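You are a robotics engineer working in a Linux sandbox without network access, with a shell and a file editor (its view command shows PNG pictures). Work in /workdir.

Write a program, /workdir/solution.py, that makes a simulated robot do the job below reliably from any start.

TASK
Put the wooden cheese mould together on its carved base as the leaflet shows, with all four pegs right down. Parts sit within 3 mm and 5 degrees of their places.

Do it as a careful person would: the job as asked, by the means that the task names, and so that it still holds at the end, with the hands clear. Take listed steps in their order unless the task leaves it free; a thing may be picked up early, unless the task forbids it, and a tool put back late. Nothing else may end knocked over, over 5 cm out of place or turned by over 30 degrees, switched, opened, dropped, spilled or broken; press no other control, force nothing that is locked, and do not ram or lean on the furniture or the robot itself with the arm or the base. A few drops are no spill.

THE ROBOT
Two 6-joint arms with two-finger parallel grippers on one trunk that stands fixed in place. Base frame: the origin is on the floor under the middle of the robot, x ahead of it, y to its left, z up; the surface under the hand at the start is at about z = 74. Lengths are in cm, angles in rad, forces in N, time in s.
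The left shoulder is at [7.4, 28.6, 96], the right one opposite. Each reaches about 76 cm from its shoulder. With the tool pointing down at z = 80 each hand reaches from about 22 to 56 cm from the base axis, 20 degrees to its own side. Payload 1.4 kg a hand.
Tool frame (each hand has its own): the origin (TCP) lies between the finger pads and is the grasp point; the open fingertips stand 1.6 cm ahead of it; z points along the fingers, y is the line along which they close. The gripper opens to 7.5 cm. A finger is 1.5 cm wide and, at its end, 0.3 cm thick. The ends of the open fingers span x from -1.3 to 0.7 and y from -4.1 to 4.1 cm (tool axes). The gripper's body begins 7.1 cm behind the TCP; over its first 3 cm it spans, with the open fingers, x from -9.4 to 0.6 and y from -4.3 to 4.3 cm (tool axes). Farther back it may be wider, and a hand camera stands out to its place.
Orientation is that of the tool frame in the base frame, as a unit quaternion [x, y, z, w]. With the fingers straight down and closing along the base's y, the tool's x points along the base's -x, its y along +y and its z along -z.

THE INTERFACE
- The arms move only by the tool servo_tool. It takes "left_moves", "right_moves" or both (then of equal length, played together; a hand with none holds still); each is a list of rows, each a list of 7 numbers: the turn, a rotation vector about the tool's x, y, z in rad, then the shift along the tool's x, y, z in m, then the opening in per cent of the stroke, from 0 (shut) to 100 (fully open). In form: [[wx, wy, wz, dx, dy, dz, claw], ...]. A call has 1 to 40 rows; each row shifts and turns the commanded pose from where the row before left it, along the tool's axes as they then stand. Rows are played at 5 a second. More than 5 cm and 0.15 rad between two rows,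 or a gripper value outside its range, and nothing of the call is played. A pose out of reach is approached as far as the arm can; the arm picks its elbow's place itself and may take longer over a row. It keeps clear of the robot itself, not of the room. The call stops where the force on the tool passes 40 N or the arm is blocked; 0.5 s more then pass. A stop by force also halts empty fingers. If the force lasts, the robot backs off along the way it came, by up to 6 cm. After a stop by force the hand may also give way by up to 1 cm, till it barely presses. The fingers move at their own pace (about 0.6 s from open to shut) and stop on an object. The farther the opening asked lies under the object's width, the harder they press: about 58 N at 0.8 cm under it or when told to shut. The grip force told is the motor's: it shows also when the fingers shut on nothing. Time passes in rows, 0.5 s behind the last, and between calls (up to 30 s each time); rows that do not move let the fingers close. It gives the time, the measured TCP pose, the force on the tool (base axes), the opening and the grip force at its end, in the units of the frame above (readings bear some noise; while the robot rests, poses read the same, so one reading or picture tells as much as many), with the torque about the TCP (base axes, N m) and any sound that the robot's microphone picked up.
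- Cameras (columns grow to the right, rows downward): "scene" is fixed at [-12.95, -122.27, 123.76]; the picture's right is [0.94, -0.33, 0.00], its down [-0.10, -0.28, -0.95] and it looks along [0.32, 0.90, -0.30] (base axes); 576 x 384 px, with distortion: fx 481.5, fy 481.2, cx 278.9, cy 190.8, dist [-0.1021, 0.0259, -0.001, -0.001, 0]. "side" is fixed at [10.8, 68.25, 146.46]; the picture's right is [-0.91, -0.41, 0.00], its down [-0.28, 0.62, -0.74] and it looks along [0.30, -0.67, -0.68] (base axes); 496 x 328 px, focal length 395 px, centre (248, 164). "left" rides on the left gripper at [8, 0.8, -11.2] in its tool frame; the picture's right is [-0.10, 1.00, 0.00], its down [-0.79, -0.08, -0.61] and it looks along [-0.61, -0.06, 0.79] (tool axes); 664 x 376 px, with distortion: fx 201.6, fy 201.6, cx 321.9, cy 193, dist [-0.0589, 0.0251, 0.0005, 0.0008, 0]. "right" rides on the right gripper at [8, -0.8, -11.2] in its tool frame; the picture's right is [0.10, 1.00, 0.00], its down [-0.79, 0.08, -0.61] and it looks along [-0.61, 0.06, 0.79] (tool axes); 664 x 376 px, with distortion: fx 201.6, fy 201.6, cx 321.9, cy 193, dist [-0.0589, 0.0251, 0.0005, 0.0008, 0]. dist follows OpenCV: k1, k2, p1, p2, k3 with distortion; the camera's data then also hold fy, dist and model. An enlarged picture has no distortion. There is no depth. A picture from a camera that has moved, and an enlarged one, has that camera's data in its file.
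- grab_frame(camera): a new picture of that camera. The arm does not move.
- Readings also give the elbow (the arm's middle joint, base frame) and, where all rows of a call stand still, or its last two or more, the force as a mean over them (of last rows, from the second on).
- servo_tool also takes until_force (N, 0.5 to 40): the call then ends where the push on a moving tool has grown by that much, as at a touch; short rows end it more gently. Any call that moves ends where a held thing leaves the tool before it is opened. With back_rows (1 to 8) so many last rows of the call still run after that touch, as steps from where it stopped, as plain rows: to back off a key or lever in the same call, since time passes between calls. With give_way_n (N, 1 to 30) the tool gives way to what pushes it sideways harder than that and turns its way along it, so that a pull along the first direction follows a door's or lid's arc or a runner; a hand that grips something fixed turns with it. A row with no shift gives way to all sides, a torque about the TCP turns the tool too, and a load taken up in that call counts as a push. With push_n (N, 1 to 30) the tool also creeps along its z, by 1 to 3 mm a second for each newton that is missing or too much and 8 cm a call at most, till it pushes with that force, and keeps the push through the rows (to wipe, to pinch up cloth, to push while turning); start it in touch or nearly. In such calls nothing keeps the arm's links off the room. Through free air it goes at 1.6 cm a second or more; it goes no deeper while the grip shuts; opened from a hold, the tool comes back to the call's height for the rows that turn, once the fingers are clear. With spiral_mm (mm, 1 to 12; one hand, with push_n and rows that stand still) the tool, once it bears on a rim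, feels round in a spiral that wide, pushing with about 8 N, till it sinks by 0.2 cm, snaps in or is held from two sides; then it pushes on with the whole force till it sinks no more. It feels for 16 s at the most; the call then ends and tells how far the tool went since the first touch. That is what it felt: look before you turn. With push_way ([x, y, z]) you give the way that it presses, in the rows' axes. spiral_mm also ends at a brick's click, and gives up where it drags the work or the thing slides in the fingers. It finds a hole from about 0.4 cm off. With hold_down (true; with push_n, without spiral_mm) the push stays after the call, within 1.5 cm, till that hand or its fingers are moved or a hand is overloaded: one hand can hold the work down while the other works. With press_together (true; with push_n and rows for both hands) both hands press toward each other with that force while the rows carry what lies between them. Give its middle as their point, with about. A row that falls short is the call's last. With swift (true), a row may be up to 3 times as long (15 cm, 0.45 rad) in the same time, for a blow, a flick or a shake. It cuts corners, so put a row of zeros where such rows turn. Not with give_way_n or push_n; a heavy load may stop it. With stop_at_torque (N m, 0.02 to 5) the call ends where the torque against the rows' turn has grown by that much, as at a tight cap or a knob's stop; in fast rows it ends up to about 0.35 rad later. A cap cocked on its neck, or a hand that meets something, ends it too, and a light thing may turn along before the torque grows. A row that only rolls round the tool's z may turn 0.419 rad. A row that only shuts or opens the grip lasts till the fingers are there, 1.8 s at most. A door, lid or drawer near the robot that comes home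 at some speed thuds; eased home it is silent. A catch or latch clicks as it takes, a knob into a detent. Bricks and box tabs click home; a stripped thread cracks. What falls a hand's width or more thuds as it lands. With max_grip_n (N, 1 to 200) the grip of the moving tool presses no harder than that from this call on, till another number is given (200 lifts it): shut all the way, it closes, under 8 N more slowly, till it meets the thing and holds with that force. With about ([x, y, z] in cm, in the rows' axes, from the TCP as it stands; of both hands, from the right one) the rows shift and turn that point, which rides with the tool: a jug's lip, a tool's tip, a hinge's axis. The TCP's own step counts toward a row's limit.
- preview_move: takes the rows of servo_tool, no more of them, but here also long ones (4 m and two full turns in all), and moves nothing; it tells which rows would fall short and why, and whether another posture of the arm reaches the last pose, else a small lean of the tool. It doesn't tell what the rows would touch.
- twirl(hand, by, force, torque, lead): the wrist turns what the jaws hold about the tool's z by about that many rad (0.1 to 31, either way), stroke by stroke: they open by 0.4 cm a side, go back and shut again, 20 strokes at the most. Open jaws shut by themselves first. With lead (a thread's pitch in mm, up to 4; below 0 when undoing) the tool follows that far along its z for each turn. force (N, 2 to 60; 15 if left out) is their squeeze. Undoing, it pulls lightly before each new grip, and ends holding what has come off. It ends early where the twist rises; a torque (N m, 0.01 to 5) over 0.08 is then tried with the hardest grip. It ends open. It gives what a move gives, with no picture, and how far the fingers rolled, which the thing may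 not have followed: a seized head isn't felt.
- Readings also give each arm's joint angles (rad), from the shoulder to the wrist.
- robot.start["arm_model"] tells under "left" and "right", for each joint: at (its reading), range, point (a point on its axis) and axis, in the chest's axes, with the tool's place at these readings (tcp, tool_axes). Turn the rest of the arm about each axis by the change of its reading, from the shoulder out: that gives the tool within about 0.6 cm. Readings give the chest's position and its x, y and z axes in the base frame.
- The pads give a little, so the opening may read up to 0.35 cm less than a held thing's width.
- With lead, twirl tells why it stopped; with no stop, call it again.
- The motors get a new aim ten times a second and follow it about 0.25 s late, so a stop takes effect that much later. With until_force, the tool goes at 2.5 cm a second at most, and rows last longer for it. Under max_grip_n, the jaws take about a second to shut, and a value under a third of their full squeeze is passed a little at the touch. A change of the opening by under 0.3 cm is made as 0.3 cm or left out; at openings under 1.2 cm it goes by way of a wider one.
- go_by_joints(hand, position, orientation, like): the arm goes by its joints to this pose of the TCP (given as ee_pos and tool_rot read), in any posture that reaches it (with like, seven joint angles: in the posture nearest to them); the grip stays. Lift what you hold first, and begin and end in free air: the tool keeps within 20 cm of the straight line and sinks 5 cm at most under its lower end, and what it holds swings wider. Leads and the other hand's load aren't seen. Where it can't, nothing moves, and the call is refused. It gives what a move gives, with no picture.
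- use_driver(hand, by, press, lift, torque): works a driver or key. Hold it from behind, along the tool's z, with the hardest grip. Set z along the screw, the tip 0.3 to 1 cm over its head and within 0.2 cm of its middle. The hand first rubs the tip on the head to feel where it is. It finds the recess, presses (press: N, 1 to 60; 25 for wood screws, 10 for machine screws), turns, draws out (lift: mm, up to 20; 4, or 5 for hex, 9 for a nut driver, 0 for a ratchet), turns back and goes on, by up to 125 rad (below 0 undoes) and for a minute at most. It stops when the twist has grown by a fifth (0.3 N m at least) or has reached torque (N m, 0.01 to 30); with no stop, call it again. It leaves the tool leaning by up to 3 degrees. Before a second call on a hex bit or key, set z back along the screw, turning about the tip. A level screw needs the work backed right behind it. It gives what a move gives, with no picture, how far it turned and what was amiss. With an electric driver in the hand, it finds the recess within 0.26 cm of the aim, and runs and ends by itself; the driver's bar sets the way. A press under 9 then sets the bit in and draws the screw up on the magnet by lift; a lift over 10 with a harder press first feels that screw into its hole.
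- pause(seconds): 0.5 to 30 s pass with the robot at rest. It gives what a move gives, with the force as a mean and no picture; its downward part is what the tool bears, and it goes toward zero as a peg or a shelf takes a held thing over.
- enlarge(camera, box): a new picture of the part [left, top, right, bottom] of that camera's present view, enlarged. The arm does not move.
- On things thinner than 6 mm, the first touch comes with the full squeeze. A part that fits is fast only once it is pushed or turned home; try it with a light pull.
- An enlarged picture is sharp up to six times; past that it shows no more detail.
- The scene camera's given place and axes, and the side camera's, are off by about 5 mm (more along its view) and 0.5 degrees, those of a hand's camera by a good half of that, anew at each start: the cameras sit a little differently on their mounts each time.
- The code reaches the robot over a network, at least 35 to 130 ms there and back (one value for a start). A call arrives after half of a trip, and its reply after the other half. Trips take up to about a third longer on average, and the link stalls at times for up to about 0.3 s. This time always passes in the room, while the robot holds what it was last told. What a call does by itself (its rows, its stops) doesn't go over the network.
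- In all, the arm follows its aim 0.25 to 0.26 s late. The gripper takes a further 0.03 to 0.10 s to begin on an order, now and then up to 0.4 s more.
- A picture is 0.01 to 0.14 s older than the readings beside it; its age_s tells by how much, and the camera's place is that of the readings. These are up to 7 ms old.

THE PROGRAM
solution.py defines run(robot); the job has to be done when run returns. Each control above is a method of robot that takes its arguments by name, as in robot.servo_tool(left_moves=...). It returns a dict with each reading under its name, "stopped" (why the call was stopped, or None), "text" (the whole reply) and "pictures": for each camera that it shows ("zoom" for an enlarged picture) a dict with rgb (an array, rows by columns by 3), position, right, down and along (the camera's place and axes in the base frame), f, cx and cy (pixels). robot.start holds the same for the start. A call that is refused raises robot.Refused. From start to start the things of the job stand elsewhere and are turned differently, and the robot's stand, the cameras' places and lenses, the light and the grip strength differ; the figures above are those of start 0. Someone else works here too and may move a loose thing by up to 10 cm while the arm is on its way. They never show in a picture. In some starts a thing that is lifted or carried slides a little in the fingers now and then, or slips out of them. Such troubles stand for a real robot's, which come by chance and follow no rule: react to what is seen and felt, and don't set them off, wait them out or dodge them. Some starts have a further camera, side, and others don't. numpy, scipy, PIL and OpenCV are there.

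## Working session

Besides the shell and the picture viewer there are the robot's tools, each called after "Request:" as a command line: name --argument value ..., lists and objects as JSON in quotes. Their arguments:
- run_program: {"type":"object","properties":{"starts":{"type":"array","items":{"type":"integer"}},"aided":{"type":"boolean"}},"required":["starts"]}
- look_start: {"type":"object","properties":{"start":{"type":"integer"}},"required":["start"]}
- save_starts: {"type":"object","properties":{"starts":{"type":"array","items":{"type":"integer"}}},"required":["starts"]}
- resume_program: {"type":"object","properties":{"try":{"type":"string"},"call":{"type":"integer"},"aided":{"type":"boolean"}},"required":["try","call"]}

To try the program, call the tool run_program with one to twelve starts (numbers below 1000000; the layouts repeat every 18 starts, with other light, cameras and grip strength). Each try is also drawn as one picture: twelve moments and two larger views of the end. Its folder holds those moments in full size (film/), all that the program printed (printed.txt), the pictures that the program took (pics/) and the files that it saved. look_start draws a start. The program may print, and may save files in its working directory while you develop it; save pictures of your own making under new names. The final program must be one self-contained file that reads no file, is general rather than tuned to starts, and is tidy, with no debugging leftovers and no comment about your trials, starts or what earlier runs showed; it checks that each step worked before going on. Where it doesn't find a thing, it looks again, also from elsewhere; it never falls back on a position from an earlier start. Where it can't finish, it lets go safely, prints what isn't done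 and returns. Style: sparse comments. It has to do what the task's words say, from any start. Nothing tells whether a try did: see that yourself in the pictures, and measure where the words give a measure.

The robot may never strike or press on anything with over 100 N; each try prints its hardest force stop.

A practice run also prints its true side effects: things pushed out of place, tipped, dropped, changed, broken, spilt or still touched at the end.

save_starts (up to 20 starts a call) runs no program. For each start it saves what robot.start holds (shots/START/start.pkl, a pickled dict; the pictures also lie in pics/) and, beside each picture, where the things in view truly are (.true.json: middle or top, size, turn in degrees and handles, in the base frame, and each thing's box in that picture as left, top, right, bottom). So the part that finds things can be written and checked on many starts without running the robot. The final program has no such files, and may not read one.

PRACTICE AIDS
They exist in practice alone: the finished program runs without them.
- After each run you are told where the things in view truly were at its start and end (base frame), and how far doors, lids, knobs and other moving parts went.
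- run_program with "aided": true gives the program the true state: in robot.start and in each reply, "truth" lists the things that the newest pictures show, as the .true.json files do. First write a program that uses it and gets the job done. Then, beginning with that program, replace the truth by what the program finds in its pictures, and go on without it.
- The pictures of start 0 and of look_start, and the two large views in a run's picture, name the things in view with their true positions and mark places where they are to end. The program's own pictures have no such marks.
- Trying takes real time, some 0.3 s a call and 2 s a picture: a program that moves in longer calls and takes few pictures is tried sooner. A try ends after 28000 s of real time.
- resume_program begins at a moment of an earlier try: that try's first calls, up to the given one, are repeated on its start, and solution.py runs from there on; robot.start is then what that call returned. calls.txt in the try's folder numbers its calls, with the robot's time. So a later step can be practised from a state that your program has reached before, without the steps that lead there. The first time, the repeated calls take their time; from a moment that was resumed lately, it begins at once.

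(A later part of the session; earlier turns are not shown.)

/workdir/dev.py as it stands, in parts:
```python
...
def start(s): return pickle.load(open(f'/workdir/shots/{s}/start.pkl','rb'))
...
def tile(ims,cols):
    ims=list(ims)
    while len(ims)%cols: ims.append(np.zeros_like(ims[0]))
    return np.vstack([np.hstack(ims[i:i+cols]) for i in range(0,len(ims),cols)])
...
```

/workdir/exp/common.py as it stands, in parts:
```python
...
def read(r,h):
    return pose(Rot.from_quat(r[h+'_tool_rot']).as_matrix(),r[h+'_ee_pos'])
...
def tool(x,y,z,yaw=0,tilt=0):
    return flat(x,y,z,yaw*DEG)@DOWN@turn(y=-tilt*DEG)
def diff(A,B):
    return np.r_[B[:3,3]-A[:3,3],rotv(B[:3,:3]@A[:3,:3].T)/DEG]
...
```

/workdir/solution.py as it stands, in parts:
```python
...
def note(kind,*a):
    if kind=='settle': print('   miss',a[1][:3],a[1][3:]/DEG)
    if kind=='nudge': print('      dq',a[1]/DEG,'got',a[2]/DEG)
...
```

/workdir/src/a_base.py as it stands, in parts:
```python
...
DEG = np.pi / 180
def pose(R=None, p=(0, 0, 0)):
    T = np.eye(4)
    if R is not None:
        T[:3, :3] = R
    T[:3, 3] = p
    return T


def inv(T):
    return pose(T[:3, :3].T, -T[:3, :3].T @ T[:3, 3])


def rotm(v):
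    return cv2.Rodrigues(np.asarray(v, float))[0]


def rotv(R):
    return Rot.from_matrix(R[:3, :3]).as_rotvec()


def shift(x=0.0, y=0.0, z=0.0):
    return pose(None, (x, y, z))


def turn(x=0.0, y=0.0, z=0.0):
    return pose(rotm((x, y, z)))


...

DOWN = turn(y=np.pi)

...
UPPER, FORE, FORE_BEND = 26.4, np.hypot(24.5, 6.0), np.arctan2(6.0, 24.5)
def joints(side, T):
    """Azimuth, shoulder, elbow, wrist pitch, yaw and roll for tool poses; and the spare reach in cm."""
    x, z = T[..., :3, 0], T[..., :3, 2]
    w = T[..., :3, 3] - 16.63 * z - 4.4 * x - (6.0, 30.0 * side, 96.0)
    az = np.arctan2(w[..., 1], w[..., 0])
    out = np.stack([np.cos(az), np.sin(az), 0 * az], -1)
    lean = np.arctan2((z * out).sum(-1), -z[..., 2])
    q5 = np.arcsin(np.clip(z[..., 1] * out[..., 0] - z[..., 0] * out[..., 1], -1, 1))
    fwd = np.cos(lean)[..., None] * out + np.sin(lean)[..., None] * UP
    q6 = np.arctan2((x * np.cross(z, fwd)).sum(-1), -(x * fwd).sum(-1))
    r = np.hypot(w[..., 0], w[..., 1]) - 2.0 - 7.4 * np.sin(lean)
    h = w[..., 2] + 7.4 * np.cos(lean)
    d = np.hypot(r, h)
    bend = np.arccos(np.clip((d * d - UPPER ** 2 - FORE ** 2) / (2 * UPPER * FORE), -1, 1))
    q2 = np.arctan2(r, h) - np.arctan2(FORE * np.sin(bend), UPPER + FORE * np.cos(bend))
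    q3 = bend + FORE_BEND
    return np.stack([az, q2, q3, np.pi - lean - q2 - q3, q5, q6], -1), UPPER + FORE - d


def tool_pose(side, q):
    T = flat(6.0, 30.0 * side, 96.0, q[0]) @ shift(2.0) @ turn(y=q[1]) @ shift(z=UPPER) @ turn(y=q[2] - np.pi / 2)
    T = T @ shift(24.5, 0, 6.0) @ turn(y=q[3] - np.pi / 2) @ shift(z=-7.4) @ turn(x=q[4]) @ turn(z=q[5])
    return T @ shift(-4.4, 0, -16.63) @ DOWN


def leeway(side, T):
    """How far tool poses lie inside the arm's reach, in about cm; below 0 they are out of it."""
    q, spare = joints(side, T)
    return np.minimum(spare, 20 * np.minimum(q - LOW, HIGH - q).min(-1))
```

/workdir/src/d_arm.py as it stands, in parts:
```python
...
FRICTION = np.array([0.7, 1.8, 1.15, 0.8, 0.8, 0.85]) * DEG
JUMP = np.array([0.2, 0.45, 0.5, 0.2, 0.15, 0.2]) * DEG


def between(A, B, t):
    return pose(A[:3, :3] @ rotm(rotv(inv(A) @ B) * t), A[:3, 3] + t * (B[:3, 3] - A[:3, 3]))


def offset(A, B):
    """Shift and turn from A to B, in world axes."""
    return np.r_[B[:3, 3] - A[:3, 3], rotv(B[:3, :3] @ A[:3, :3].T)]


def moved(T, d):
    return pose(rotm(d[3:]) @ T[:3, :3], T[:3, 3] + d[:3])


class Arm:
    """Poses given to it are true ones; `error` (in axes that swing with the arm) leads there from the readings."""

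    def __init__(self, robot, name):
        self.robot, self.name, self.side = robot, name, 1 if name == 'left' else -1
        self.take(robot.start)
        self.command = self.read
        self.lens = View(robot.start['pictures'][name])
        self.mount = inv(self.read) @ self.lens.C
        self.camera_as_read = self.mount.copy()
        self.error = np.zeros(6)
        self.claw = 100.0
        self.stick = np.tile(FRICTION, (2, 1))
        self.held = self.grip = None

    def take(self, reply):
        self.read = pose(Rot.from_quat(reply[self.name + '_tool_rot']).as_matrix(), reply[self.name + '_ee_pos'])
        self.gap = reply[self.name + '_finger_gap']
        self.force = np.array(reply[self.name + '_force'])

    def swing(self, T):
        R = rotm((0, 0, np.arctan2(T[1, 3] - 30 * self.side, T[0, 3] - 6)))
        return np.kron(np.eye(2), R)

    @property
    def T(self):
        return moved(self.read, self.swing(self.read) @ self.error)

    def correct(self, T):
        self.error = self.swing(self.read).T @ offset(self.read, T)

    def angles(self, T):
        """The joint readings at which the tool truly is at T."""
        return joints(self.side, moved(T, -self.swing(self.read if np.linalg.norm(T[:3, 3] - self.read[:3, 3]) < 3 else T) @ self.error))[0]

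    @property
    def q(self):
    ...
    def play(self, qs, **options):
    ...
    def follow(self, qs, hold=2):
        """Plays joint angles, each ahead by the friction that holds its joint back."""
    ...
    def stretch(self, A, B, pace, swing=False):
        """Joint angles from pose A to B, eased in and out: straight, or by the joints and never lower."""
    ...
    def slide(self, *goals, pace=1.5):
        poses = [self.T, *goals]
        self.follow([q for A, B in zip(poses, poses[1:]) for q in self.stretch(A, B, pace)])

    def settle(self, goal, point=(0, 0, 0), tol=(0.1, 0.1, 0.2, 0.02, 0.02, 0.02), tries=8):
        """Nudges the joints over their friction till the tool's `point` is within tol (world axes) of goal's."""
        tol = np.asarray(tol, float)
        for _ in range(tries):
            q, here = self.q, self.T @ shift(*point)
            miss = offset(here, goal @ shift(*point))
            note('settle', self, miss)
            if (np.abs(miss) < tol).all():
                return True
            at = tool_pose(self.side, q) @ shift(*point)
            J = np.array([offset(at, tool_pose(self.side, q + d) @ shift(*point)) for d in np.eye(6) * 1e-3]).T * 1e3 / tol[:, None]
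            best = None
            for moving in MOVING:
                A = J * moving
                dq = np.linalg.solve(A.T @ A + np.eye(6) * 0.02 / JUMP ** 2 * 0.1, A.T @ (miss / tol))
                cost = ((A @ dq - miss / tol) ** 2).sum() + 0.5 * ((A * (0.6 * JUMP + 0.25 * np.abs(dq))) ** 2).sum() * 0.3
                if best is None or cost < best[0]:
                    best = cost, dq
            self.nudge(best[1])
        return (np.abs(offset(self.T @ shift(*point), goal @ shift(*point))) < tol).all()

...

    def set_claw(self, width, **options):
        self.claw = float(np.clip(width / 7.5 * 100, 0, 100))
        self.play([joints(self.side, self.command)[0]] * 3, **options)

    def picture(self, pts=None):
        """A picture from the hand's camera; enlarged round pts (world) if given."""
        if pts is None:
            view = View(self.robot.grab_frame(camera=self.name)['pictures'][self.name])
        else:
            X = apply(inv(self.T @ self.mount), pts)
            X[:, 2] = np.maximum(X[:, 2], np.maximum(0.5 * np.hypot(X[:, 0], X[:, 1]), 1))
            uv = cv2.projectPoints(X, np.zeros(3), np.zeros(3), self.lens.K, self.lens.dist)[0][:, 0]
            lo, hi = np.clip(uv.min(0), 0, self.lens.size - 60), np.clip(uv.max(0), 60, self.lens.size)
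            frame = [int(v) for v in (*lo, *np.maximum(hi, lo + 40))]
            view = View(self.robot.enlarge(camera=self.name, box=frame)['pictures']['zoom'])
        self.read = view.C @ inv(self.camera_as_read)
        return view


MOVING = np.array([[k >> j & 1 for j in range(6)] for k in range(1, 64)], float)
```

View /workdir/v/a.png

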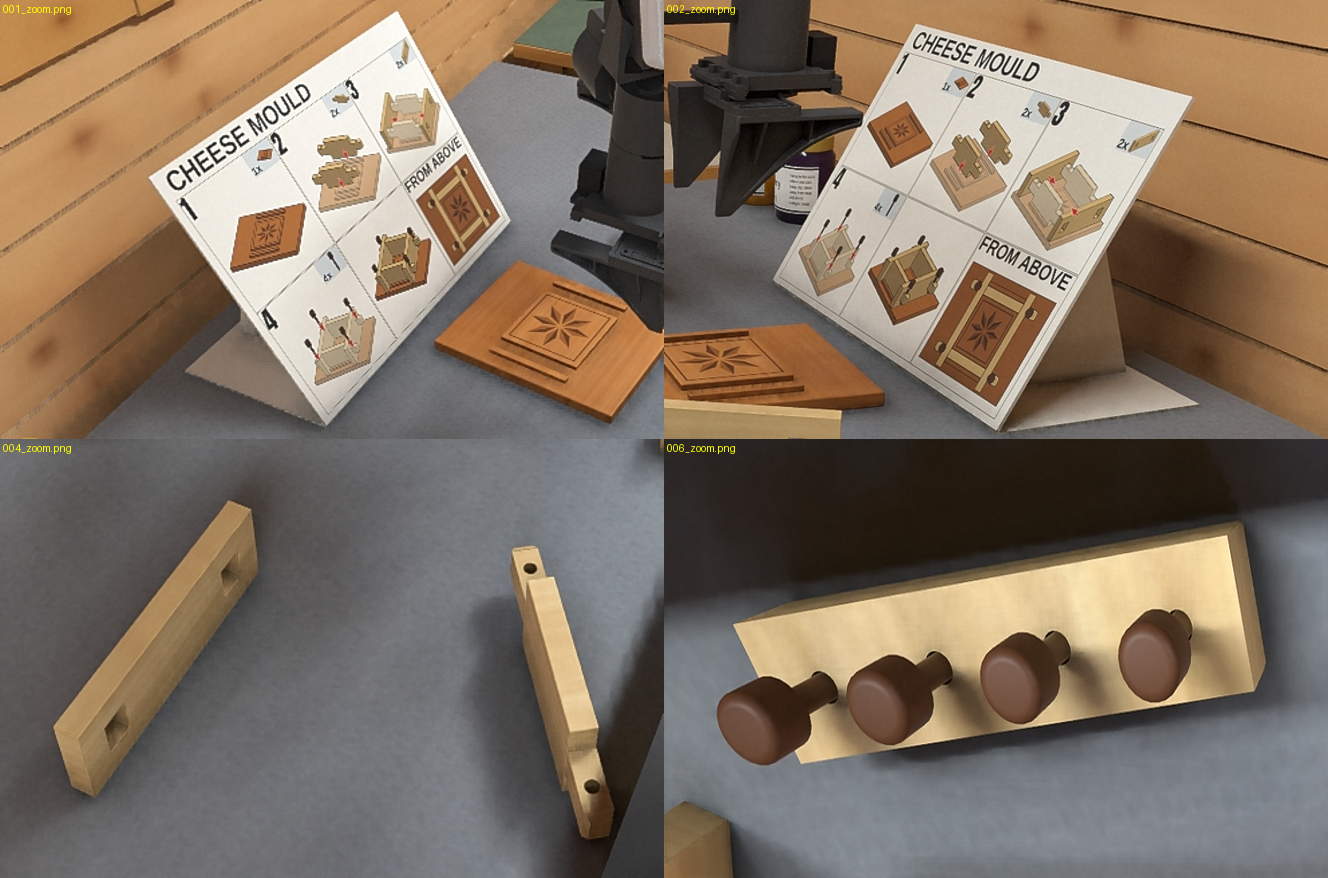

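```bash
cd /workdir && head -90 runs/011_start0/printed.txt | cut -c1-150
```

```text
   miss [0.19 0.02 0.63] [ 0.58 -0.74 -0.06]
      dq [ 0.   -0.83  0.    0.   -0.18  0.  ] got [ 0.    0.29  0.   -0.    0.21  0.  ]
   miss [0.35 0.14 0.67] [ 0.84 -0.77 -0.15]
      dq [ 0.   -0.89  0.   -0.35 -0.14  0.  ] got [ 0.    0.89  0.    0.8   0.26 -0.  ]
   miss [-0.02 -0.03  0.14] [ 0.38  0.53 -0.14]
0 True [[1.   1.12 1.   0.85 0.93 1.  ]
 [1.   1.   1.   1.   1.   1.  ]]
   miss [ 0.01  0.13 -0.01] [ 0.43  0.14 -0.13]
      dq [ 0.    0.    0.   -0.14  0.25 -0.18] got [ 0.    0.   -0.   -0.19  0.36  0.04]
   miss [ 0.06 -0.05 -0.01] [ 0.14 -0.07 -0.21]
      dq [ 0.    0.    0.   -0.05 -0.18  0.  ] got [ 0.   -0.    0.    0.12  0.27 -0.  ]
   miss [ 0.04 -0.04 -0.01] [ 0.32  0.1  -0.14]
      dq [ 0.    0.    0.    0.   -0.14  0.  ] got [-0.   -0.   -0.    0.   -0.01  0.  ]
   miss [ 0.02  0.   -0.02] [ 0.32  0.1  -0.14]
1 True [[1.   1.12 1.   0.94 1.   1.12]
 [1.   1.   1.   1.   0.95 1.  ]]
   miss [0.16 0.16 0.23] [ 0.44 -0.69 -0.02]
      dq [ 0.   -0.35  0.   -0.25  0.13  0.  ] got [ 0.    0.46 -0.    0.24  0.08  0.  ]
   miss [-0.04 -0.02 -0.09] [-0.01 -0.11 -0.16]
2 True [[1.   1.09 1.   0.94 1.   1.12]
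 [1.   1.   1.   1.   0.97 1.  ]]
   miss [-0.07  0.07  0.02] [ 0.05  0.01 -0.  ]
      dq [ 0.    0.    0.    0.    0.22 -0.13] got [-0.    0.   -0.   -0.   -0.    0.11]
   miss [-0.12  0.13  0.04] [0.03 0.   0.21]
      dq [0.   0.   0.   0.06 0.46 0.  ] got [ 0.    0.   -0.    0.49  0.55  0.  ]
   miss [ 0.12 -0.    0.03] [-0.23 -0.58  0.05]
      dq [ 0.    0.    0.   -0.2  -0.17  0.08] got [-0.    0.   -0.    0.05  0.33  0.31]
   miss [0.   0.12 0.04] [ 0.07 -0.34 -0.17]
      dq [ 0.    0.    0.   -0.14  0.21 -0.21] got [-0.   -0.    0.    0.1   0.31  0.35]
   miss [0.05 0.02 0.03] [-0.28 -0.47  0.16]
      dq [ 0.    0.    0.   -0.11  0.    0.15] got [ 0.   -0.    0.    0.17 -0.    0.08]
   miss [0.04 0.01 0.02] [-0.31 -0.36  0.05]
      dq [ 0.    0.    0.   -0.08  0.    0.19] got [-0.    0.   -0.   -0.24  0.    0.39]
   miss [0.01 0.03 0.02] [-0.24 -0.45 -0.31]
3 True [[1.   1.09 1.   1.17 0.93 1.06]
 [1.   1.   1.   0.85 0.99 0.82]]
   miss [-0.1  -0.04 -0.27] [0.22 0.5  0.1 ]
      dq [ 0.    0.39  0.    0.    0.   -0.11] got [-0.    0.51  0.    0.   -0.    0.22]
   miss [0.09 0.1  0.18] [ 0.55 -0.13  0.37]
      dq [ 0.   -0.23  0.   -0.13  0.18  0.34] got [-0.    0.12  0.    0.76  0.06  0.35]
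   miss [-0.16  0.03  0.21] [0.26 0.4  0.09]
      dq [ 0.   -0.27  0.    0.38  0.28  0.  ] got [-0.   -0.09 -0.    0.12  0.27  0.  ]
   miss [-0.06  0.01  0.27] [0.12 0.1  0.06]
      dq [ 0.   -0.35  0.    0.28  0.1   0.  ] got [-0.    0.54  0.   -0.1  -0.07  0.  ]
   miss [-0.15  0.01 -0.06] [-0.03  0.53  0.09]
      dq [0.   0.   0.   0.25 0.21 0.  ] got [-0.    0.   -0.    0.15  0.49 -0.  ]
   miss [-0.01 -0.11 -0.05] [-0.39  0.16  0.04]
      dq [ 0.    0.    0.    0.13 -0.24  0.08] got [-0.    0.   -0.    0.43  0.28  0.07]
   miss [ 0.07  0.08 -0.03] [ 0.05 -0.04  0.05]
      dq [ 0.   0.   0.  -0.2  0.1  0. ] got [ 0.   -0.    0.    0.3  -0.04 -0.  ]
   miss [ 0.01  0.05 -0.04] [-0.03  0.17  0.06]
      dq [ 0.    0.    0.   -0.06  0.09  0.  ] got [ 0.   -0.    0.   -0.   -0.02 -0.  ]
   miss [ 0.05 -0.01 -0.05] [-0.03  0.17  0.06]
      dq [ 0.    0.    0.   -0.07 -0.08  0.07] got [ 0.   -0.    0.    0.35  0.39  0.08]
   miss [-0.11  0.02 -0.04] [ 0.19  0.62 -0.  ]
      dq [0.   0.   0.   0.16 0.2  0.  ] got [-0.   -0.    0.   -0.05  0.    0.  ]
   miss [-0.1   0.03 -0.03] [ 0.19  0.62 -0.  ]
      dq [ 0.    0.    0.    0.13  0.2  -0.05] got [ 0.    0.   -0.    0.55  0.29  0.15]
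   miss [ 0.11 -0.01 -0.05] [0.12 0.1  0.06]
      dq [ 0.    0.    0.   -0.17 -0.14  0.09] got [ 0.    0.   -0.    0.18  0.37  0.09]
4 False [[1.   1.2  1.   0.94 0.64 0.96]
 [1.   0.97 1.   0.97 1.35 0.82]]
   miss [0.18 0.07 0.22] [-0.05 -0.32 -0.13]
      dq [ 0.   -0.3   0.   -0.22 -0.1   0.  ] got [ 0.    0.42  0.    0.44  0.18 -0.  ]
   miss [-0.08 -0.05 -0.05] [-0.33  0.43 -0.  ]
      dq [0.   0.   0.   0.18 0.   0.  ] got [-0.   -0.    0.   -0.03 -0.   -0.  ]
   miss [-0.08 -0.04 -0.04] [-0.34  0.43  0.11]
      dq [ 0.    0.    0.    0.17  0.   -0.06] got [-0.    0.   -0.    0.52  0.    0.08]
   miss [ 0.05  0.11 -0.05] [-0.31 -0.05  0.34]
      dq [ 0.    0.    0.   -0.19  0.22  0.28] got [0.   0.   0.   0.24 0.55 0.23]
   miss [ 0.08 -0.17 -0.04] [-0.86 -0.12 -0.07]
      dq [ 0.    0.    0.    0.   -0.51  0.  ] got [ 0.   -0.    0.   -0.    0.26 -0.  ]
   miss [ 0.06 -0.14 -0.04] [-0.68  0.06 -0.04]
      dq [ 0.    0.    0.    0.   -0.39  0.  ] got [ 0.    0.   -0.    0.    0.11  0.  ]
   miss [ 0.04 -0.1  -0.04] [-0.58  0.1  -0.03]
      dq [ 0.    0.    0.    0.   -0.28  0.  ] got [-0.    0.   -0.    0.   -0.02  0.  ]
   miss [-0.03 -0.01 -0.05] [-0.59  0.1   0.07]
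5 True [[1.   1.17 1.   0.81 0.99 0.95]
 [1.   0.97 1.   0.94 1.2  0.84]]
   miss [0.05 0.03 0.17] [ 0.22  0.14 -0.11]
      dq [ 0.   -0.25  0.    0.    0.    0.  ] got [-0.   0.2 -0.   0.   0.   0. ]
   miss [-0.01 -0.03 -0.07] [ 0.05  0.33 -0.26]
6 True [[1.   1.18 1.   0.81 0.99 0.95]
 [1.   0.97 1.   0.94 1.2  0.84]]
   miss [ 0.03 -0.08 -0.04] [-0.02  0.13 -0.  ]
      dq [ 0.    0.    0.    0.   -0.22  0.  ] got [ 0.    0.   -0.    0.    0.12 -0.  ]
   miss [ 0.04 -0.09 -0.05] [0.08 0.16 0.01]
      dq [ 0.    0.    0.    0.   -0.25  0.  ] got [ 0.   -0.    0.   -0.    0.61  0.  ]
   miss [-0.05  0.04 -0.07] [ 0.56  0.56 -0.06]
      dq [ 0.    0.    0.    0.    0.14 -0.11] got [-0.    0.    0.    0.    0.17  0.06]
```

```bash
cd /workdir && cat t_ik.py && cat > t8.py <<'EOF'
from dev import *
L=pickle.load(open('runs/004_start0/log.pkl','rb'))+pickle.load(open('runs/007_start2/log.pkl','rb'))
np.set_printoptions(precision=3,suppress=True)
for l in L[::2]:
    side=1 if l['h']=='left' else -1
    q=np.array(l['q'])[[0,1,3,4,5,6]]-[0,0,0,0,np.pi/2,0]
    print((joints(side,l['T'])[0]-q)/DEG, diff(tool_pose(side,q),l['T'])[:3])
print(L[0]['q'],L[0]['pic']['right'],L[0]['pic']['position'])
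st=start(0);print(st['left_tool_rot'],st['pictures']['left']['right'],st['arm_model']['left'])
EOF
python3 t8.py
```

```text
import pickle
exec(open('src/a_base.py').read())
np.set_printoptions(precision=3,suppress=True,linewidth=160)
for s in (0,1,9):
    st=pickle.load(open(f'shots/{s}/start.pkl','rb'))
    for h,sd in(('left',1),('right',-1)):
        T=pose(Rot.from_quat(st[h+'_tool_rot']).as_matrix(),st[h+'_ee_pos'])
        print(joints(sd,T),st[h+'_joint angles'])
        p=st['pictures'][h]
        C=pose(np.array([p['right'],p['down'],p['along']]).T,p['position'])
        print((inv(T)@C)[:3].ravel())
print({k:v for k,v in p.items() if k!='rgb'})
[  0.024  -0.054   0.219  -0.133   1.013 -73.082] [-2.802  4.791 -0.053]
[  0.103  -0.097   0.11   -0.114 -20.052 -89.326] [-0.222  0.291  0.011]
[ 0.075 -0.025  0.124 -0.142 -0.289 97.02 ] [ 3.8   -5.424 -0.043]
[  0.007   0.01    0.028  -0.045  -0.38  -26.35 ] [-0.974  1.632 -0.02 ]
[-0.084  0.006  0.028  0.007 -0.248  0.814] [-0.107 -0.129 -0.01 ]
[  0.004   0.125  -0.101   0.054  -0.185 182.384] [-4.83  -7.416 -0.016]
[  0.031  -0.069   0.074  -0.04   28.597 170.238] [-0.226 -0.151  0.002]
[ -0.11   -0.013  -0.053   0.032  28.448 219.61 ] [0.084 0.063 0.024]
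[ -0.021  -0.001  -0.073   0.118  28.84  234.309] [0.399 0.563 0.02 ]
[ -0.     -0.032  -0.095   0.016  -8.061 110.577] [-2.7   -9.165  0.051]
[ -0.162  -0.082   0.034   0.084 -14.321 230.484] [ -0.9   -12.063  -0.007]Traceback (most recent call last):
  File "/workdir/t8.py", line 5, in <module>
    side=1 if l['h']=='left' else -1
              ~^^^^^
KeyError: 'h'
```

```bash
cd /workdir && cat > t8.py <<'EOF'
from dev import *
L=pickle.load(open('runs/004_start0/log.pkl','rb'))
np.set_printoptions(precision=3,suppress=True)
for l in L:
    if 'h' not in l: continue
    side=1 if l['h']=='left' else -1
    q=(np.array(l['q'])[[0,1,3,4,5,6]]-[0,0,0,0,np.pi/2,0])*[1,1,1,1,-1,-1]
    print((joints(side,l['T'])[0]-q)/DEG, diff(tool_pose(side,q),l['T'])[:3])
print(L[0]['q'],L[0]['pic']['right'],L[0]['pic']['position'])
st=start(0);print(st['left_tool_rot'],st['pictures']['left']['right'],st['arm_model']['left'])
EOF
python3 t8.py
```

```text
[ 0.024 -0.054  0.219 -0.133  0.005 -0.087] [-0.047  0.    -0.053]
[-0.086  0.056 -0.161  0.113  0.089  0.03 ] [ 0.049 -0.007  0.032]
[ 0.103 -0.097  0.11  -0.114 -0.09  -0.173] [-0.023  0.043  0.011]
[ 0.004  0.057  0.005 -0.041 -0.033  0.035] [ 0.011 -0.004 -0.038]
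[ 0.075 -0.025  0.124 -0.142  0.078  0.075] [-0.03   0.067 -0.043]
[-0.039  0.027 -0.1    0.082 -0.001  0.006] [ 0.03  -0.017  0.023]
[ 0.007  0.01   0.028 -0.045 -0.013  0.006] [ 0.007  0.006 -0.02 ]
[-0.059  0.027 -0.083  0.102  0.037  0.016] [ 0.015 -0.023  0.018]
[-0.084  0.006  0.028  0.007  0.004  0.012] [-0.034 -0.015 -0.01 ]
[-0.006 -0.044 -0.019  0.046  0.004 -0.066] [0.005 0.001 0.023]
[ 0.004  0.125 -0.101  0.054  0.067 -0.046] [ 0.024  0.009 -0.016]
[ 0.002 -0.017 -0.015  0.021  0.06   0.102] [0.025 0.002 0.011]
[ 0.031 -0.069  0.074 -0.04  -0.027 -0.159] [-0.015  0.026  0.002]
[ 0.053 -0.129  0.132 -0.07   0.038  0.045] [-0.001  0.045  0.004]
[-0.11  -0.013 -0.053  0.032  0.053  0.053] [ 0.009 -0.042  0.024]
[ 0.037  0.063 -0.057  0.073  0.018 -0.019] [ 0.006  0.022 -0.011]
[-0.021 -0.001 -0.073  0.118 -0.014  0.084] [ 0.002 -0.015  0.02 ]
[ 0.044  0.081 -0.087  0.124  0.061  0.008] [-0.014  0.036 -0.003]
[-0.    -0.032 -0.095  0.016 -0.016 -0.004] [ 0.058 -0.022  0.051]
[ 0.042  0.059 -0.053  0.005 -0.044 -0.016] [0.02  0.003 0.012]
[-0.162 -0.082  0.034  0.084  0.026  0.04 ] [-0.057 -0.041 -0.007]
[-0.068  0.153 -0.084 -0.021  0.038  0.089] [ 0.036 -0.003 -0.009]
[0.522, 0.703, 0.0, 1.255, 1.182, 1.562, 0.637] [0.017 1.    0.006] [31.83 -7.23 99.47]
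[0.006, 1.0, -0.008, -0.003] [ 0.109  0.994 -0.016] {'at': [0.76079, 0.26791, 0.0, 1.605, 1.2617, 1.55666, 0.74875], 'range': [[-2.58309, 3.01942], [-1.53589, 2.05949], [0.0, 0.0], [0.03491, 3.05433], [-1.53589, 1.53589], [0.03491, 3.10669], [-2.05949, 2.05949]], 'point': [[6.0, 30.0, -4.09], [7.45, 28.62, 0.0], [7.45, 28.62, 0.0], [12.51, 23.8, 25.46], [30.74, 6.44, 23.9], [33.64, 3.69, 16.52], [30.77, 6.36, 12.97]], 'axis': [[0.0, 0.0, -1.0], [0.6894, 0.7243, 0.0], [0.0, 0.0, 0.0], [0.6894, 0.7243, 0.0], [0.6894, 0.7243, 0.0], [0.7243, -0.6894, 0.0069], [0.0047, 0.015, 0.9999]], 'slides': [False, False, False, False, False, False, False], 'tcp': [26.31, 6.21, -0.11], 'tool_axes': [[-0.9999, 0.0121, 0.0046], [0.0121, 0.9998, -0.0151], [-0.0047, -0.015, -0.9999]]}
```

```bash
cd /workdir && python3 - <<'EOF'
s=open('src/a_base.py').read()
s=s.replace('''    bend = np.arccos(np.clip((d * d - UPPER ** 2 - FORE ** 2) / (2 * UPPER * FORE), -1, 1))''','''    bend = np.arccos(np.clip((d * d - UPPER ** 2 - FORE ** 2) / (2 * UPPER * FORE), -1, 0.98))''')
s=s.replace('''def leeway(''','''def jacobian(side, q, point=(0, 0, 0)):
    at = tool_pose(side, q) @ shift(*point)
    return np.array([offset(at, tool_pose(side, q + d) @ shift(*point)) for d in np.eye(6) * 1e-3]).T * 1e3


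def leeway(''')
s=s.replace('''DOWN = turn''','''def between(A, B, t):
    return pose(A[:3, :3] @ rotm(rotv(inv(A) @ B) * t), A[:3, 3] + t * (B[:3, 3] - A[:3, 3]))


def offset(A, B):
    """Shift and turn from A to B, in world axes."""
    return np.r_[B[:3, 3] - A[:3, 3], rotv(B[:3, :3] @ A[:3, :3].T)]


def moved(T, d):
    return pose(rotm(d[3:]) @ T[:3, :3], T[:3, 3] + d[:3])


DOWN = turn''')
open('src/a_base.py','w').write(s)
s=open('src/d_arm.py').read()
a=s.index('def between');b=s.index('class Arm')
s=s[:a]+s[b:]
s=s.replace('''        self.read = pose(Rot.from_quat(reply[self.name + '_tool_rot']).as_matrix(), reply[self.name + '_ee_pos'])
''','''        T = pose(Rot.from_quat(reply[self.name + '_tool_rot']).as_matrix(), reply[self.name + '_ee_pos'])
        self.q = (np.delete(reply[self.name + '_joint angles'], 2) - (0, 0, 0, 0, np.pi / 2, 0)) * (1, 1, 1, 1, -1, -1)
        self.blend(T)
''')
s=s.replace('''    def swing(self''','''    def blend(self, T, point=(0, 0, 0)):
        """Refines the joint angles by a reading of the tool's pose, which is best at the given point."""
        weight = np.repeat((0.07, 0.5), 3)
        J = jacobian(self.side, self.q, point) * weight[:, None]
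        miss = offset(tool_pose(self.side, self.q) @ shift(*point), T @ shift(*point)) * weight
        self.q = self.q + np.linalg.solve(J.T @ J + np.eye(6), J.T @ miss)
        self.read = tool_pose(self.side, self.q)

    def swing(self''')
s=s.replace('''    @property
    def q(self):
        return joints(self.side, self.read)[0]

''','')
s=s.replace("        self.read = view.C @ inv(self.camera_as_read)\n","        self.blend(view.C @ inv(self.camera_as_read), self.camera_as_read[:3, 3])\n")
s=''.join(l for l in s.splitlines(True) if 'note(' not in l)
open('src/d_arm.py','w').write(s)
EOF
cat > exp/e9.py <<'EOF'
def run(robot):
    L=Arm(robot,'left');R=Arm(robot,'right')
    L.follow(L.stretch(L.T,tool(25,40,97,0),4,True))
    T0=tool(44,-8,88,40,10);R.follow(R.stretch(R.T,T0,4,True))
    rng=np.random.default_rng(0);log=[];q0=R.q.copy()
    for k in range(150):
        hold=(1,3)[k%2]
        q=R.q.copy()
        sg=np.where(rng.random(6)<0.5-(q-q0)/DEG/6,1,-1)
        a=sg*FRICTION*rng.uniform(.6,1.8 if hold==3 else 2.6,6)*(rng.random(6)<.5)
        R.play([q+a]*hold+[q])
        log.append((hold,a/DEG,(R.q-q)/DEG))
    pickle.dump(log,open('log.pkl','wb'))
EOF
cat src/a_base.py src/b_shapes.py src/c_fit.py src/d_arm.py exp/common.py exp/e9.py > solution.py
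```

```text
(no output)
```

Request:
run_program --starts '[0,5]' --aided true

```text
start 0: the program ran to its end; ended at 187 s after 152 calls; force stops 0; side effects: none; picture: runs/012_start0/film.png
truly, at the start (base frame, cm): carved mould base middle [41.7, -7.4, 75.0], turned 173.0 degrees; tenon wall middle [23.1, 23.0, 77.0], turned -56.0 degrees; slotted wall middle [44.5, 29.7, 77.0], turned 178.0 degrees; tenon wall middle [30.8, -44.8, 77.0], turned -21.0 degrees; slotted wall middle [33.1, -26.1, 77.0], turned -121.0 degrees; mould peg middle [21.9, -0.7, 78.0], turned -89.0 degrees; mould peg middle [22.0, -4.7, 78.0], turned -89.0 degrees; mould peg middle [22.1, -8.7, 78.0], turned -89.0 degrees; mould peg middle [22.1, -12.7, 78.0], turned -89.0 degrees; peg block middle [22.0, -6.7, 75.6], turned -89.0 degrees; leaflet middle [67.3, -5.7, 87.3], turned -92.0 degrees
truly, at the end (base frame, cm): carved mould base middle [41.7, -7.4, 75.0], turned 173.0 degrees; tenon wall middle [23.1, 23.0, 77.0], turned -56.0 degrees; slotted wall middle [44.5, 29.7, 77.0], turned 178.0 degrees; tenon wall middle [30.8, -44.8, 77.0], turned -21.0 degrees; slotted wall middle [33.1, -26.1, 77.0], turned -121.0 degrees; mould peg middle [21.9, -0.7, 78.0], turned -89.0 degrees; mould peg middle [22.0, -4.7, 78.0], turned -89.0 degrees; mould peg middle [22.1, -8.7, 78.0], turned -89.0 degrees; mould peg middle [22.1, -12.7, 78.0], turned -89.0 degrees; leaflet middle [67.3, -5.7, 87.3], turned -92.0 degrees; peg block middle [22.0, -6.7, 75.6], turned -89.0 degrees

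start 5: the program ran to its end; ended at 190 s after 152 calls; force stops 0; side effects: none; picture: runs/012_start5/film.png
truly, at the start (base frame, cm): carved mould base middle [51.1, -12.7, 75.0], turned 90.0 degrees; tenon wall middle [30.8, 13.5, 77.0], turned 45.0 degrees; slotted wall middle [45.2, 16.9, 77.0], turned -149.0 degrees; tenon wall middle [50.0, -28.6, 77.0], turned 1.0 degrees; slotted wall middle [49.0, -36.4, 77.0], turned 64.0 degrees; mould peg middle [26.2, -10.3, 78.0], turned -74.0 degrees; mould peg middle [27.2, -14.1, 78.0], turned -74.0 degrees; mould peg middle [28.3, -18.0, 78.0], turned -74.0 degrees; mould peg middle [29.4, -21.8, 78.0], turned -74.0 degrees; peg block middle [27.8, -16.0, 75.6], turned -74.0 degrees
truly, at the end (base frame, cm): carved mould base middle [51.1, -12.7, 75.0], turned 90.0 degrees; tenon wall middle [30.8, 13.5, 77.0], turned 45.0 degrees; slotted wall middle [45.2, 16.9, 77.0], turned -149.0 degrees; tenon wall middle [50.0, -28.6, 77.0], turned 1.0 degrees; slotted wall middle [49.0, -36.4, 77.0], turned 64.0 degrees; mould peg middle [26.2, -10.3, 78.0], turned -74.0 degrees; mould peg middle [27.2, -14.1, 78.0], turned -74.0 degrees; mould peg middle [28.3, -18.0, 78.0], turned -74.0 degrees; mould peg middle [29.4, -21.8, 78.0], turned -74.0 degrees; peg block middle [27.8, -16.0, 75.6], turned -74.0 degrees; leaflet middle [72.9, 1.3, 87.3], turned -91.0 degrees
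```

```bash
cd /workdir && cat > t9.py <<'EOF'
import pickle,numpy as np,cv2,sys
im=np.full((4*230,6*230,3),255,np.uint8)
F=[0.7, 1.8, 1.15, 0.8, 0.8, 0.85]
for r,f in enumerate(sys.argv[1:]):
    log=pickle.load(open(f,'rb'))
    for hi,h in enumerate((1,3)):
        for j in range(6):
            ox,oy=j*230+115,(2*r+hi)*230+115
            cv2.line(im,(ox-105,oy),(ox+105,oy),(200,200,200));cv2.line(im,(ox,oy-105),(ox,oy+105),(200,200,200))
            for y in(-1,-.5,.5,1): cv2.line(im,(ox-105,int(oy-y*100)),(ox+105,int(oy-y*100)),(235,235,235))
            for x in(-2,-1,1,2): cv2.line(im,(int(ox+x*40),oy-105),(int(ox+x*40),oy+105),(235,235,235))
            cv2.putText(im,f'j{j+1} h{h}',(ox-100,oy-90),0,.45,(0,0,0))
            for hold,a,d in log:
                if hold==h: cv2.circle(im,(int(ox+a[j]/F[j]*40),int(oy-np.clip(d[j],-1.1,1.1)*100)),2,(255,0,0),-1)
cv2.imwrite('v/a.png',im)
EOF
python3 t9.py runs/012_start0/log.pkl runs/012_start5/log.pkl
```

```text
(no output)
```

View /workdir/v/a.png

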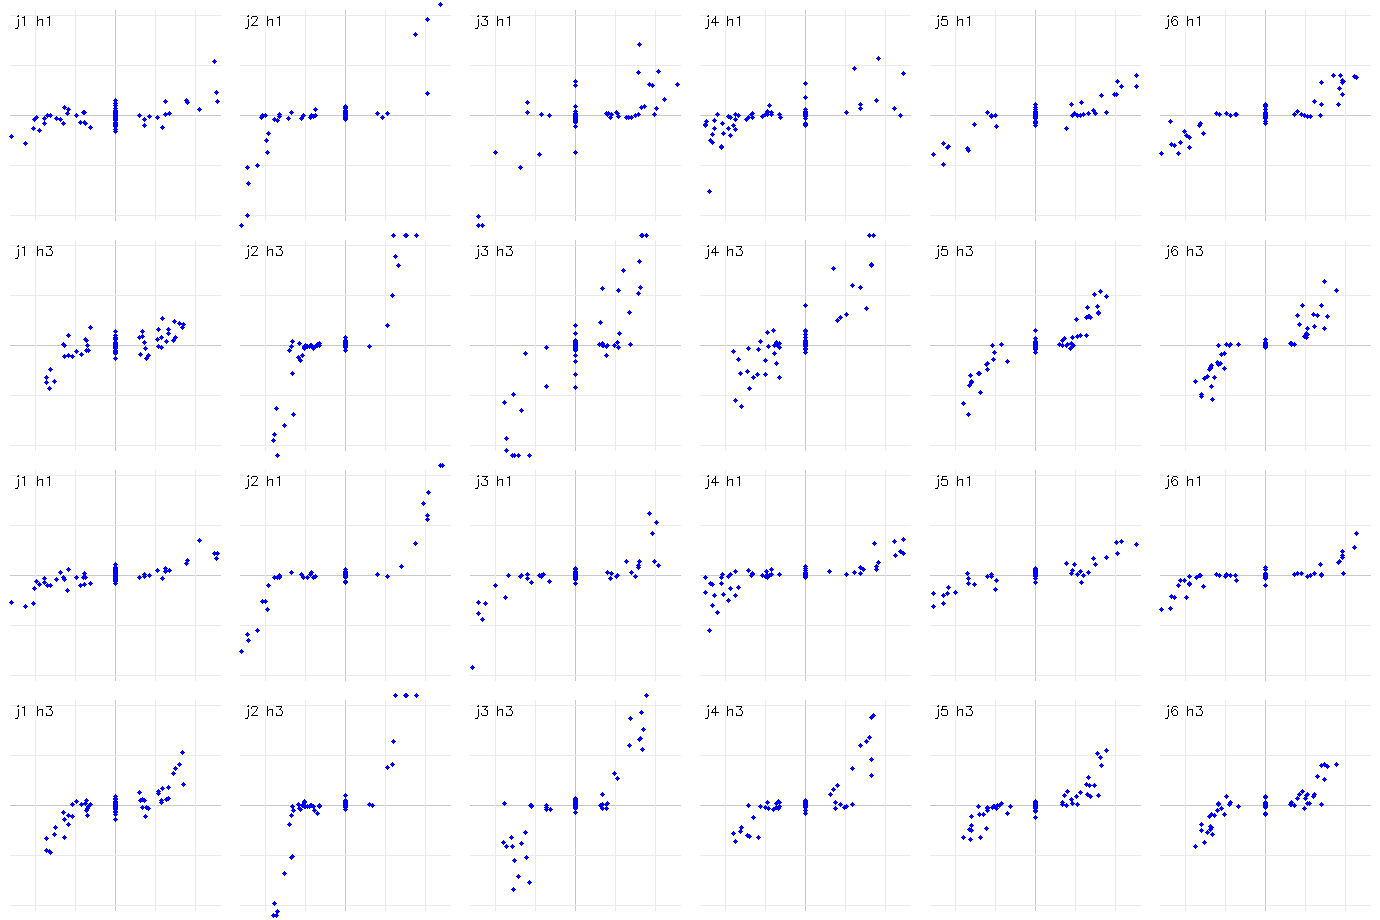

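```bash
cd /workdir && python3 - <<'EOF'
s=open('src/d_arm.py').read()
a=s.index('    def settle');b=s.index('    def set_claw')
s=s[:a]+'''    def settle(self, goal, point=(0, 0, 0), tol=(0.1, 0.1, 0.2, 0.02, 0.02, 0.02), axes=np.eye(4), above=0.0, tries=10):
        """Nudges the joints over their friction till the tool's `point` is within tol (along axes) of goal's,
        or that far above it on the arc along which the shoulder alone lowers it."""
        tol = np.asarray(tol, float)
        for left in range(tries, -1, -1):
            J = jacobian(self.side, self.q, point)
            miss = offset(self.T @ shift(*point), goal @ shift(*point))
            scale = np.kron(np.eye(2), axes[:3, :3].T) / tol[:, None]
            if above:
                scale = scale @ (np.eye(6) - np.outer(J[:, 1] / J[2, 1] - np.eye(6)[2], np.eye(6)[2]))
                miss += above * J[:, 1] / J[2, 1]
            miss, J = scale @ miss, scale @ J
            if np.abs(miss).max() < 1 or not left:
                return np.abs(miss).max() < 1
            A = J * MOVING[:, None]
            dq = np.linalg.solve(A.swapaxes(1, 2) @ A + np.diag(0.002 / SCATTER ** 2), (miss @ A)[..., None])[..., 0]
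            cost = ((dq @ J.T - miss) ** 2).sum(1) + 0.3 * ((A * (SCATTER + 0.25 * np.abs(dq))[:, None]) ** 2).sum((1, 2))
            self.nudge(dq[np.argmin(cost + 0.1 * MOVING.sum(1))])

    def nudge(self, dq):
        q, way, moving = self.q, (dq > 0).astype(int), np.abs(dq) > 0.02 * DEG
        stick = self.stick[way, range(6)]
        if np.abs(dq).max() < 0.5 * DEG:
            self.play([q + moving * (1.5 * np.sign(dq) * stick + 1.8 * dq), q + dq])
        else:
            self.play([q + moving * (np.sign(dq) * stick + 0.8 * dq)] * 3 + [q + 0.8 * dq])
        got = (self.q - q) * np.sign(dq)
        lack = np.where(got < np.minimum(0.05 * DEG, 0.4 * np.abs(dq)), 0.12 * FRICTION, 0.6 * (np.abs(dq) - got))
        self.stick[way, range(6)] = np.clip(stick + moving * np.clip(lack, -0.2 * FRICTION, 0.15 * FRICTION), 0.3 * FRICTION, 2.5 * FRICTION)

'''+s[b:]
s=s.replace("JUMP = np.array([0.2, 0.45, 0.5, 0.2, 0.15, 0.2]) * DEG","SCATTER = np.array([0.08, 0.25, 0.3, 0.1, 0.07, 0.1]) * DEG\nMOVING = np.array([[k >> j & 1 for j in range(6)] for k in range(1, 64)], float)")
s=s[:s.rindex('\n\nMOVING')]
s=s.replace("self.stick = np.tile(FRICTION, (2, 1))","self.stick = FRICTION * [[1, 1.2, 1, 1, 1, 1], [1, 0.9, 1, 1, 1, 1]]")
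open('src/d_arm.py','w').write(s)
EOF
cat > exp/e8.py <<'EOF'
_n=Arm.nudge
cnt=[0]
def nudge(self,dq):
    q=self.q;_n(self,dq);cnt[0]+=1
    print('      dq',dq/DEG,'got',(self.q-q)/DEG,file=F)
Arm.nudge=nudge
def run(robot):
    global F
    F=open('log.txt','w')
    L=Arm(robot,'left');R=Arm(robot,'right')
    L.follow(L.stretch(L.T,tool(25,40,97,0),4,True))
    T0=tool(44,-8,88,40,10);R.follow(R.stretch(R.T,T0,4,True))
    rng=np.random.default_rng(0);out=[]
    for k in range(16):
        T=shift(*rng.normal(0,2,3))@T0@turn(*rng.normal(0,.03,3))
        R.slide(T);cnt[0]=0
        ok=R.settle(T,(0,0,5),(.035,.035,.15,.015,.015,.03),tries=14)
        print(k,ok,R.stick/FRICTION,file=F);out.append(cnt[0])
    print(out);F.close()
EOF
cat src/a_base.py src/b_shapes.py src/c_fit.py src/d_arm.py exp/common.py exp/e8.py > solution.py
```

```text
(no output)
```

Request:
run_program --starts '[0,5]' --aided true

```text
start 0: the program ran to its end; ended at 166 s after 133 calls; force stops 0; side effects: none; picture: runs/013_start0/film.png
truly, at the start (base frame, cm): carved mould base middle [41.7, -7.4, 75.0], turned 173.0 degrees; tenon wall middle [23.1, 23.0, 77.0], turned -56.0 degrees; slotted wall middle [44.5, 29.7, 77.0], turned 178.0 degrees; tenon wall middle [30.8, -44.8, 77.0], turned -21.0 degrees; slotted wall middle [33.1, -26.1, 77.0], turned -121.0 degrees; mould peg middle [21.9, -0.7, 78.0], turned -89.0 degrees; mould peg middle [22.0, -4.7, 78.0], turned -89.0 degrees; mould peg middle [22.1, -8.7, 78.0], turned -89.0 degrees; mould peg middle [22.1, -12.7, 78.0], turned -89.0 degrees; peg block middle [22.0, -6.7, 75.6], turned -89.0 degrees; leaflet middle [67.3, -5.7, 87.3], turned -92.0 degrees
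truly, at the end (base frame, cm): carved mould base middle [41.7, -7.4, 75.0], turned 173.0 degrees; tenon wall middle [23.1, 23.0, 77.0], turned -56.0 degrees; slotted wall middle [44.5, 29.7, 77.0], turned 178.0 degrees; tenon wall middle [30.8, -44.8, 77.0], turned -21.0 degrees; slotted wall middle [33.1, -26.1, 77.0], turned -121.0 degrees; mould peg middle [21.9, -0.7, 78.0], turned -89.0 degrees; mould peg middle [22.0, -4.7, 78.0], turned -89.0 degrees; mould peg middle [22.1, -8.7, 78.0], turned -89.0 degrees; mould peg middle [22.1, -12.7, 78.0], turned -89.0 degrees; leaflet middle [67.3, -5.7, 87.3], turned -92.0 degrees; peg block middle [22.0, -6.7, 75.6], turned -89.0 degrees
[4, 4, 13, 14, 4, 3, 4, 6, 8, 4, 3, 5, 8, 12, 9, 14]

start 5: the program ran to its end; ended at 131 s after 105 calls; force stops 0; side effects: none; picture: runs/013_start5/film.png
truly, at the start (base frame, cm): carved mould base middle [51.1, -12.7, 75.0], turned 90.0 degrees; tenon wall middle [30.8, 13.5, 77.0], turned 45.0 degrees; slotted wall middle [45.2, 16.9, 77.0], turned -149.0 degrees; tenon wall middle [50.0, -28.6, 77.0], turned 1.0 degrees; slotted wall middle [49.0, -36.4, 77.0], turned 64.0 degrees; mould peg middle [26.2, -10.3, 78.0], turned -74.0 degrees; mould peg middle [27.2, -14.1, 78.0], turned -74.0 degrees; mould peg middle [28.3, -18.0, 78.0], turned -74.0 degrees; mould peg middle [29.4, -21.8, 78.0], turned -74.0 degrees; peg block middle [27.8, -16.0, 75.6], turned -74.0 degrees
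truly, at the end (base frame, cm): carved mould base middle [51.1, -12.7, 75.0], turned 90.0 degrees; tenon wall middle [30.8, 13.5, 77.0], turned 45.0 degrees; slotted wall middle [45.2, 16.9, 77.0], turned -149.0 degrees; tenon wall middle [50.0, -28.6, 77.0], turned 1.0 degrees; slotted wall middle [49.0, -36.4, 77.0], turned 64.0 degrees; mould peg middle [26.2, -10.3, 78.0], turned -74.0 degrees; mould peg middle [27.2, -14.1, 78.0], turned -74.0 degrees; mould peg middle [28.3, -18.0, 78.0], turned -74.0 degrees; mould peg middle [29.4, -21.8, 78.0], turned -74.0 degrees; peg block middle [27.8, -16.0, 75.6], turned -74.0 degrees; leaflet middle [72.9, 1.3, 87.3], turned -91.0 degrees
[4, 5, 5, 2, 1, 4, 14, 7, 14, 5, 1, 8, 5, 5, 3, 4]
```

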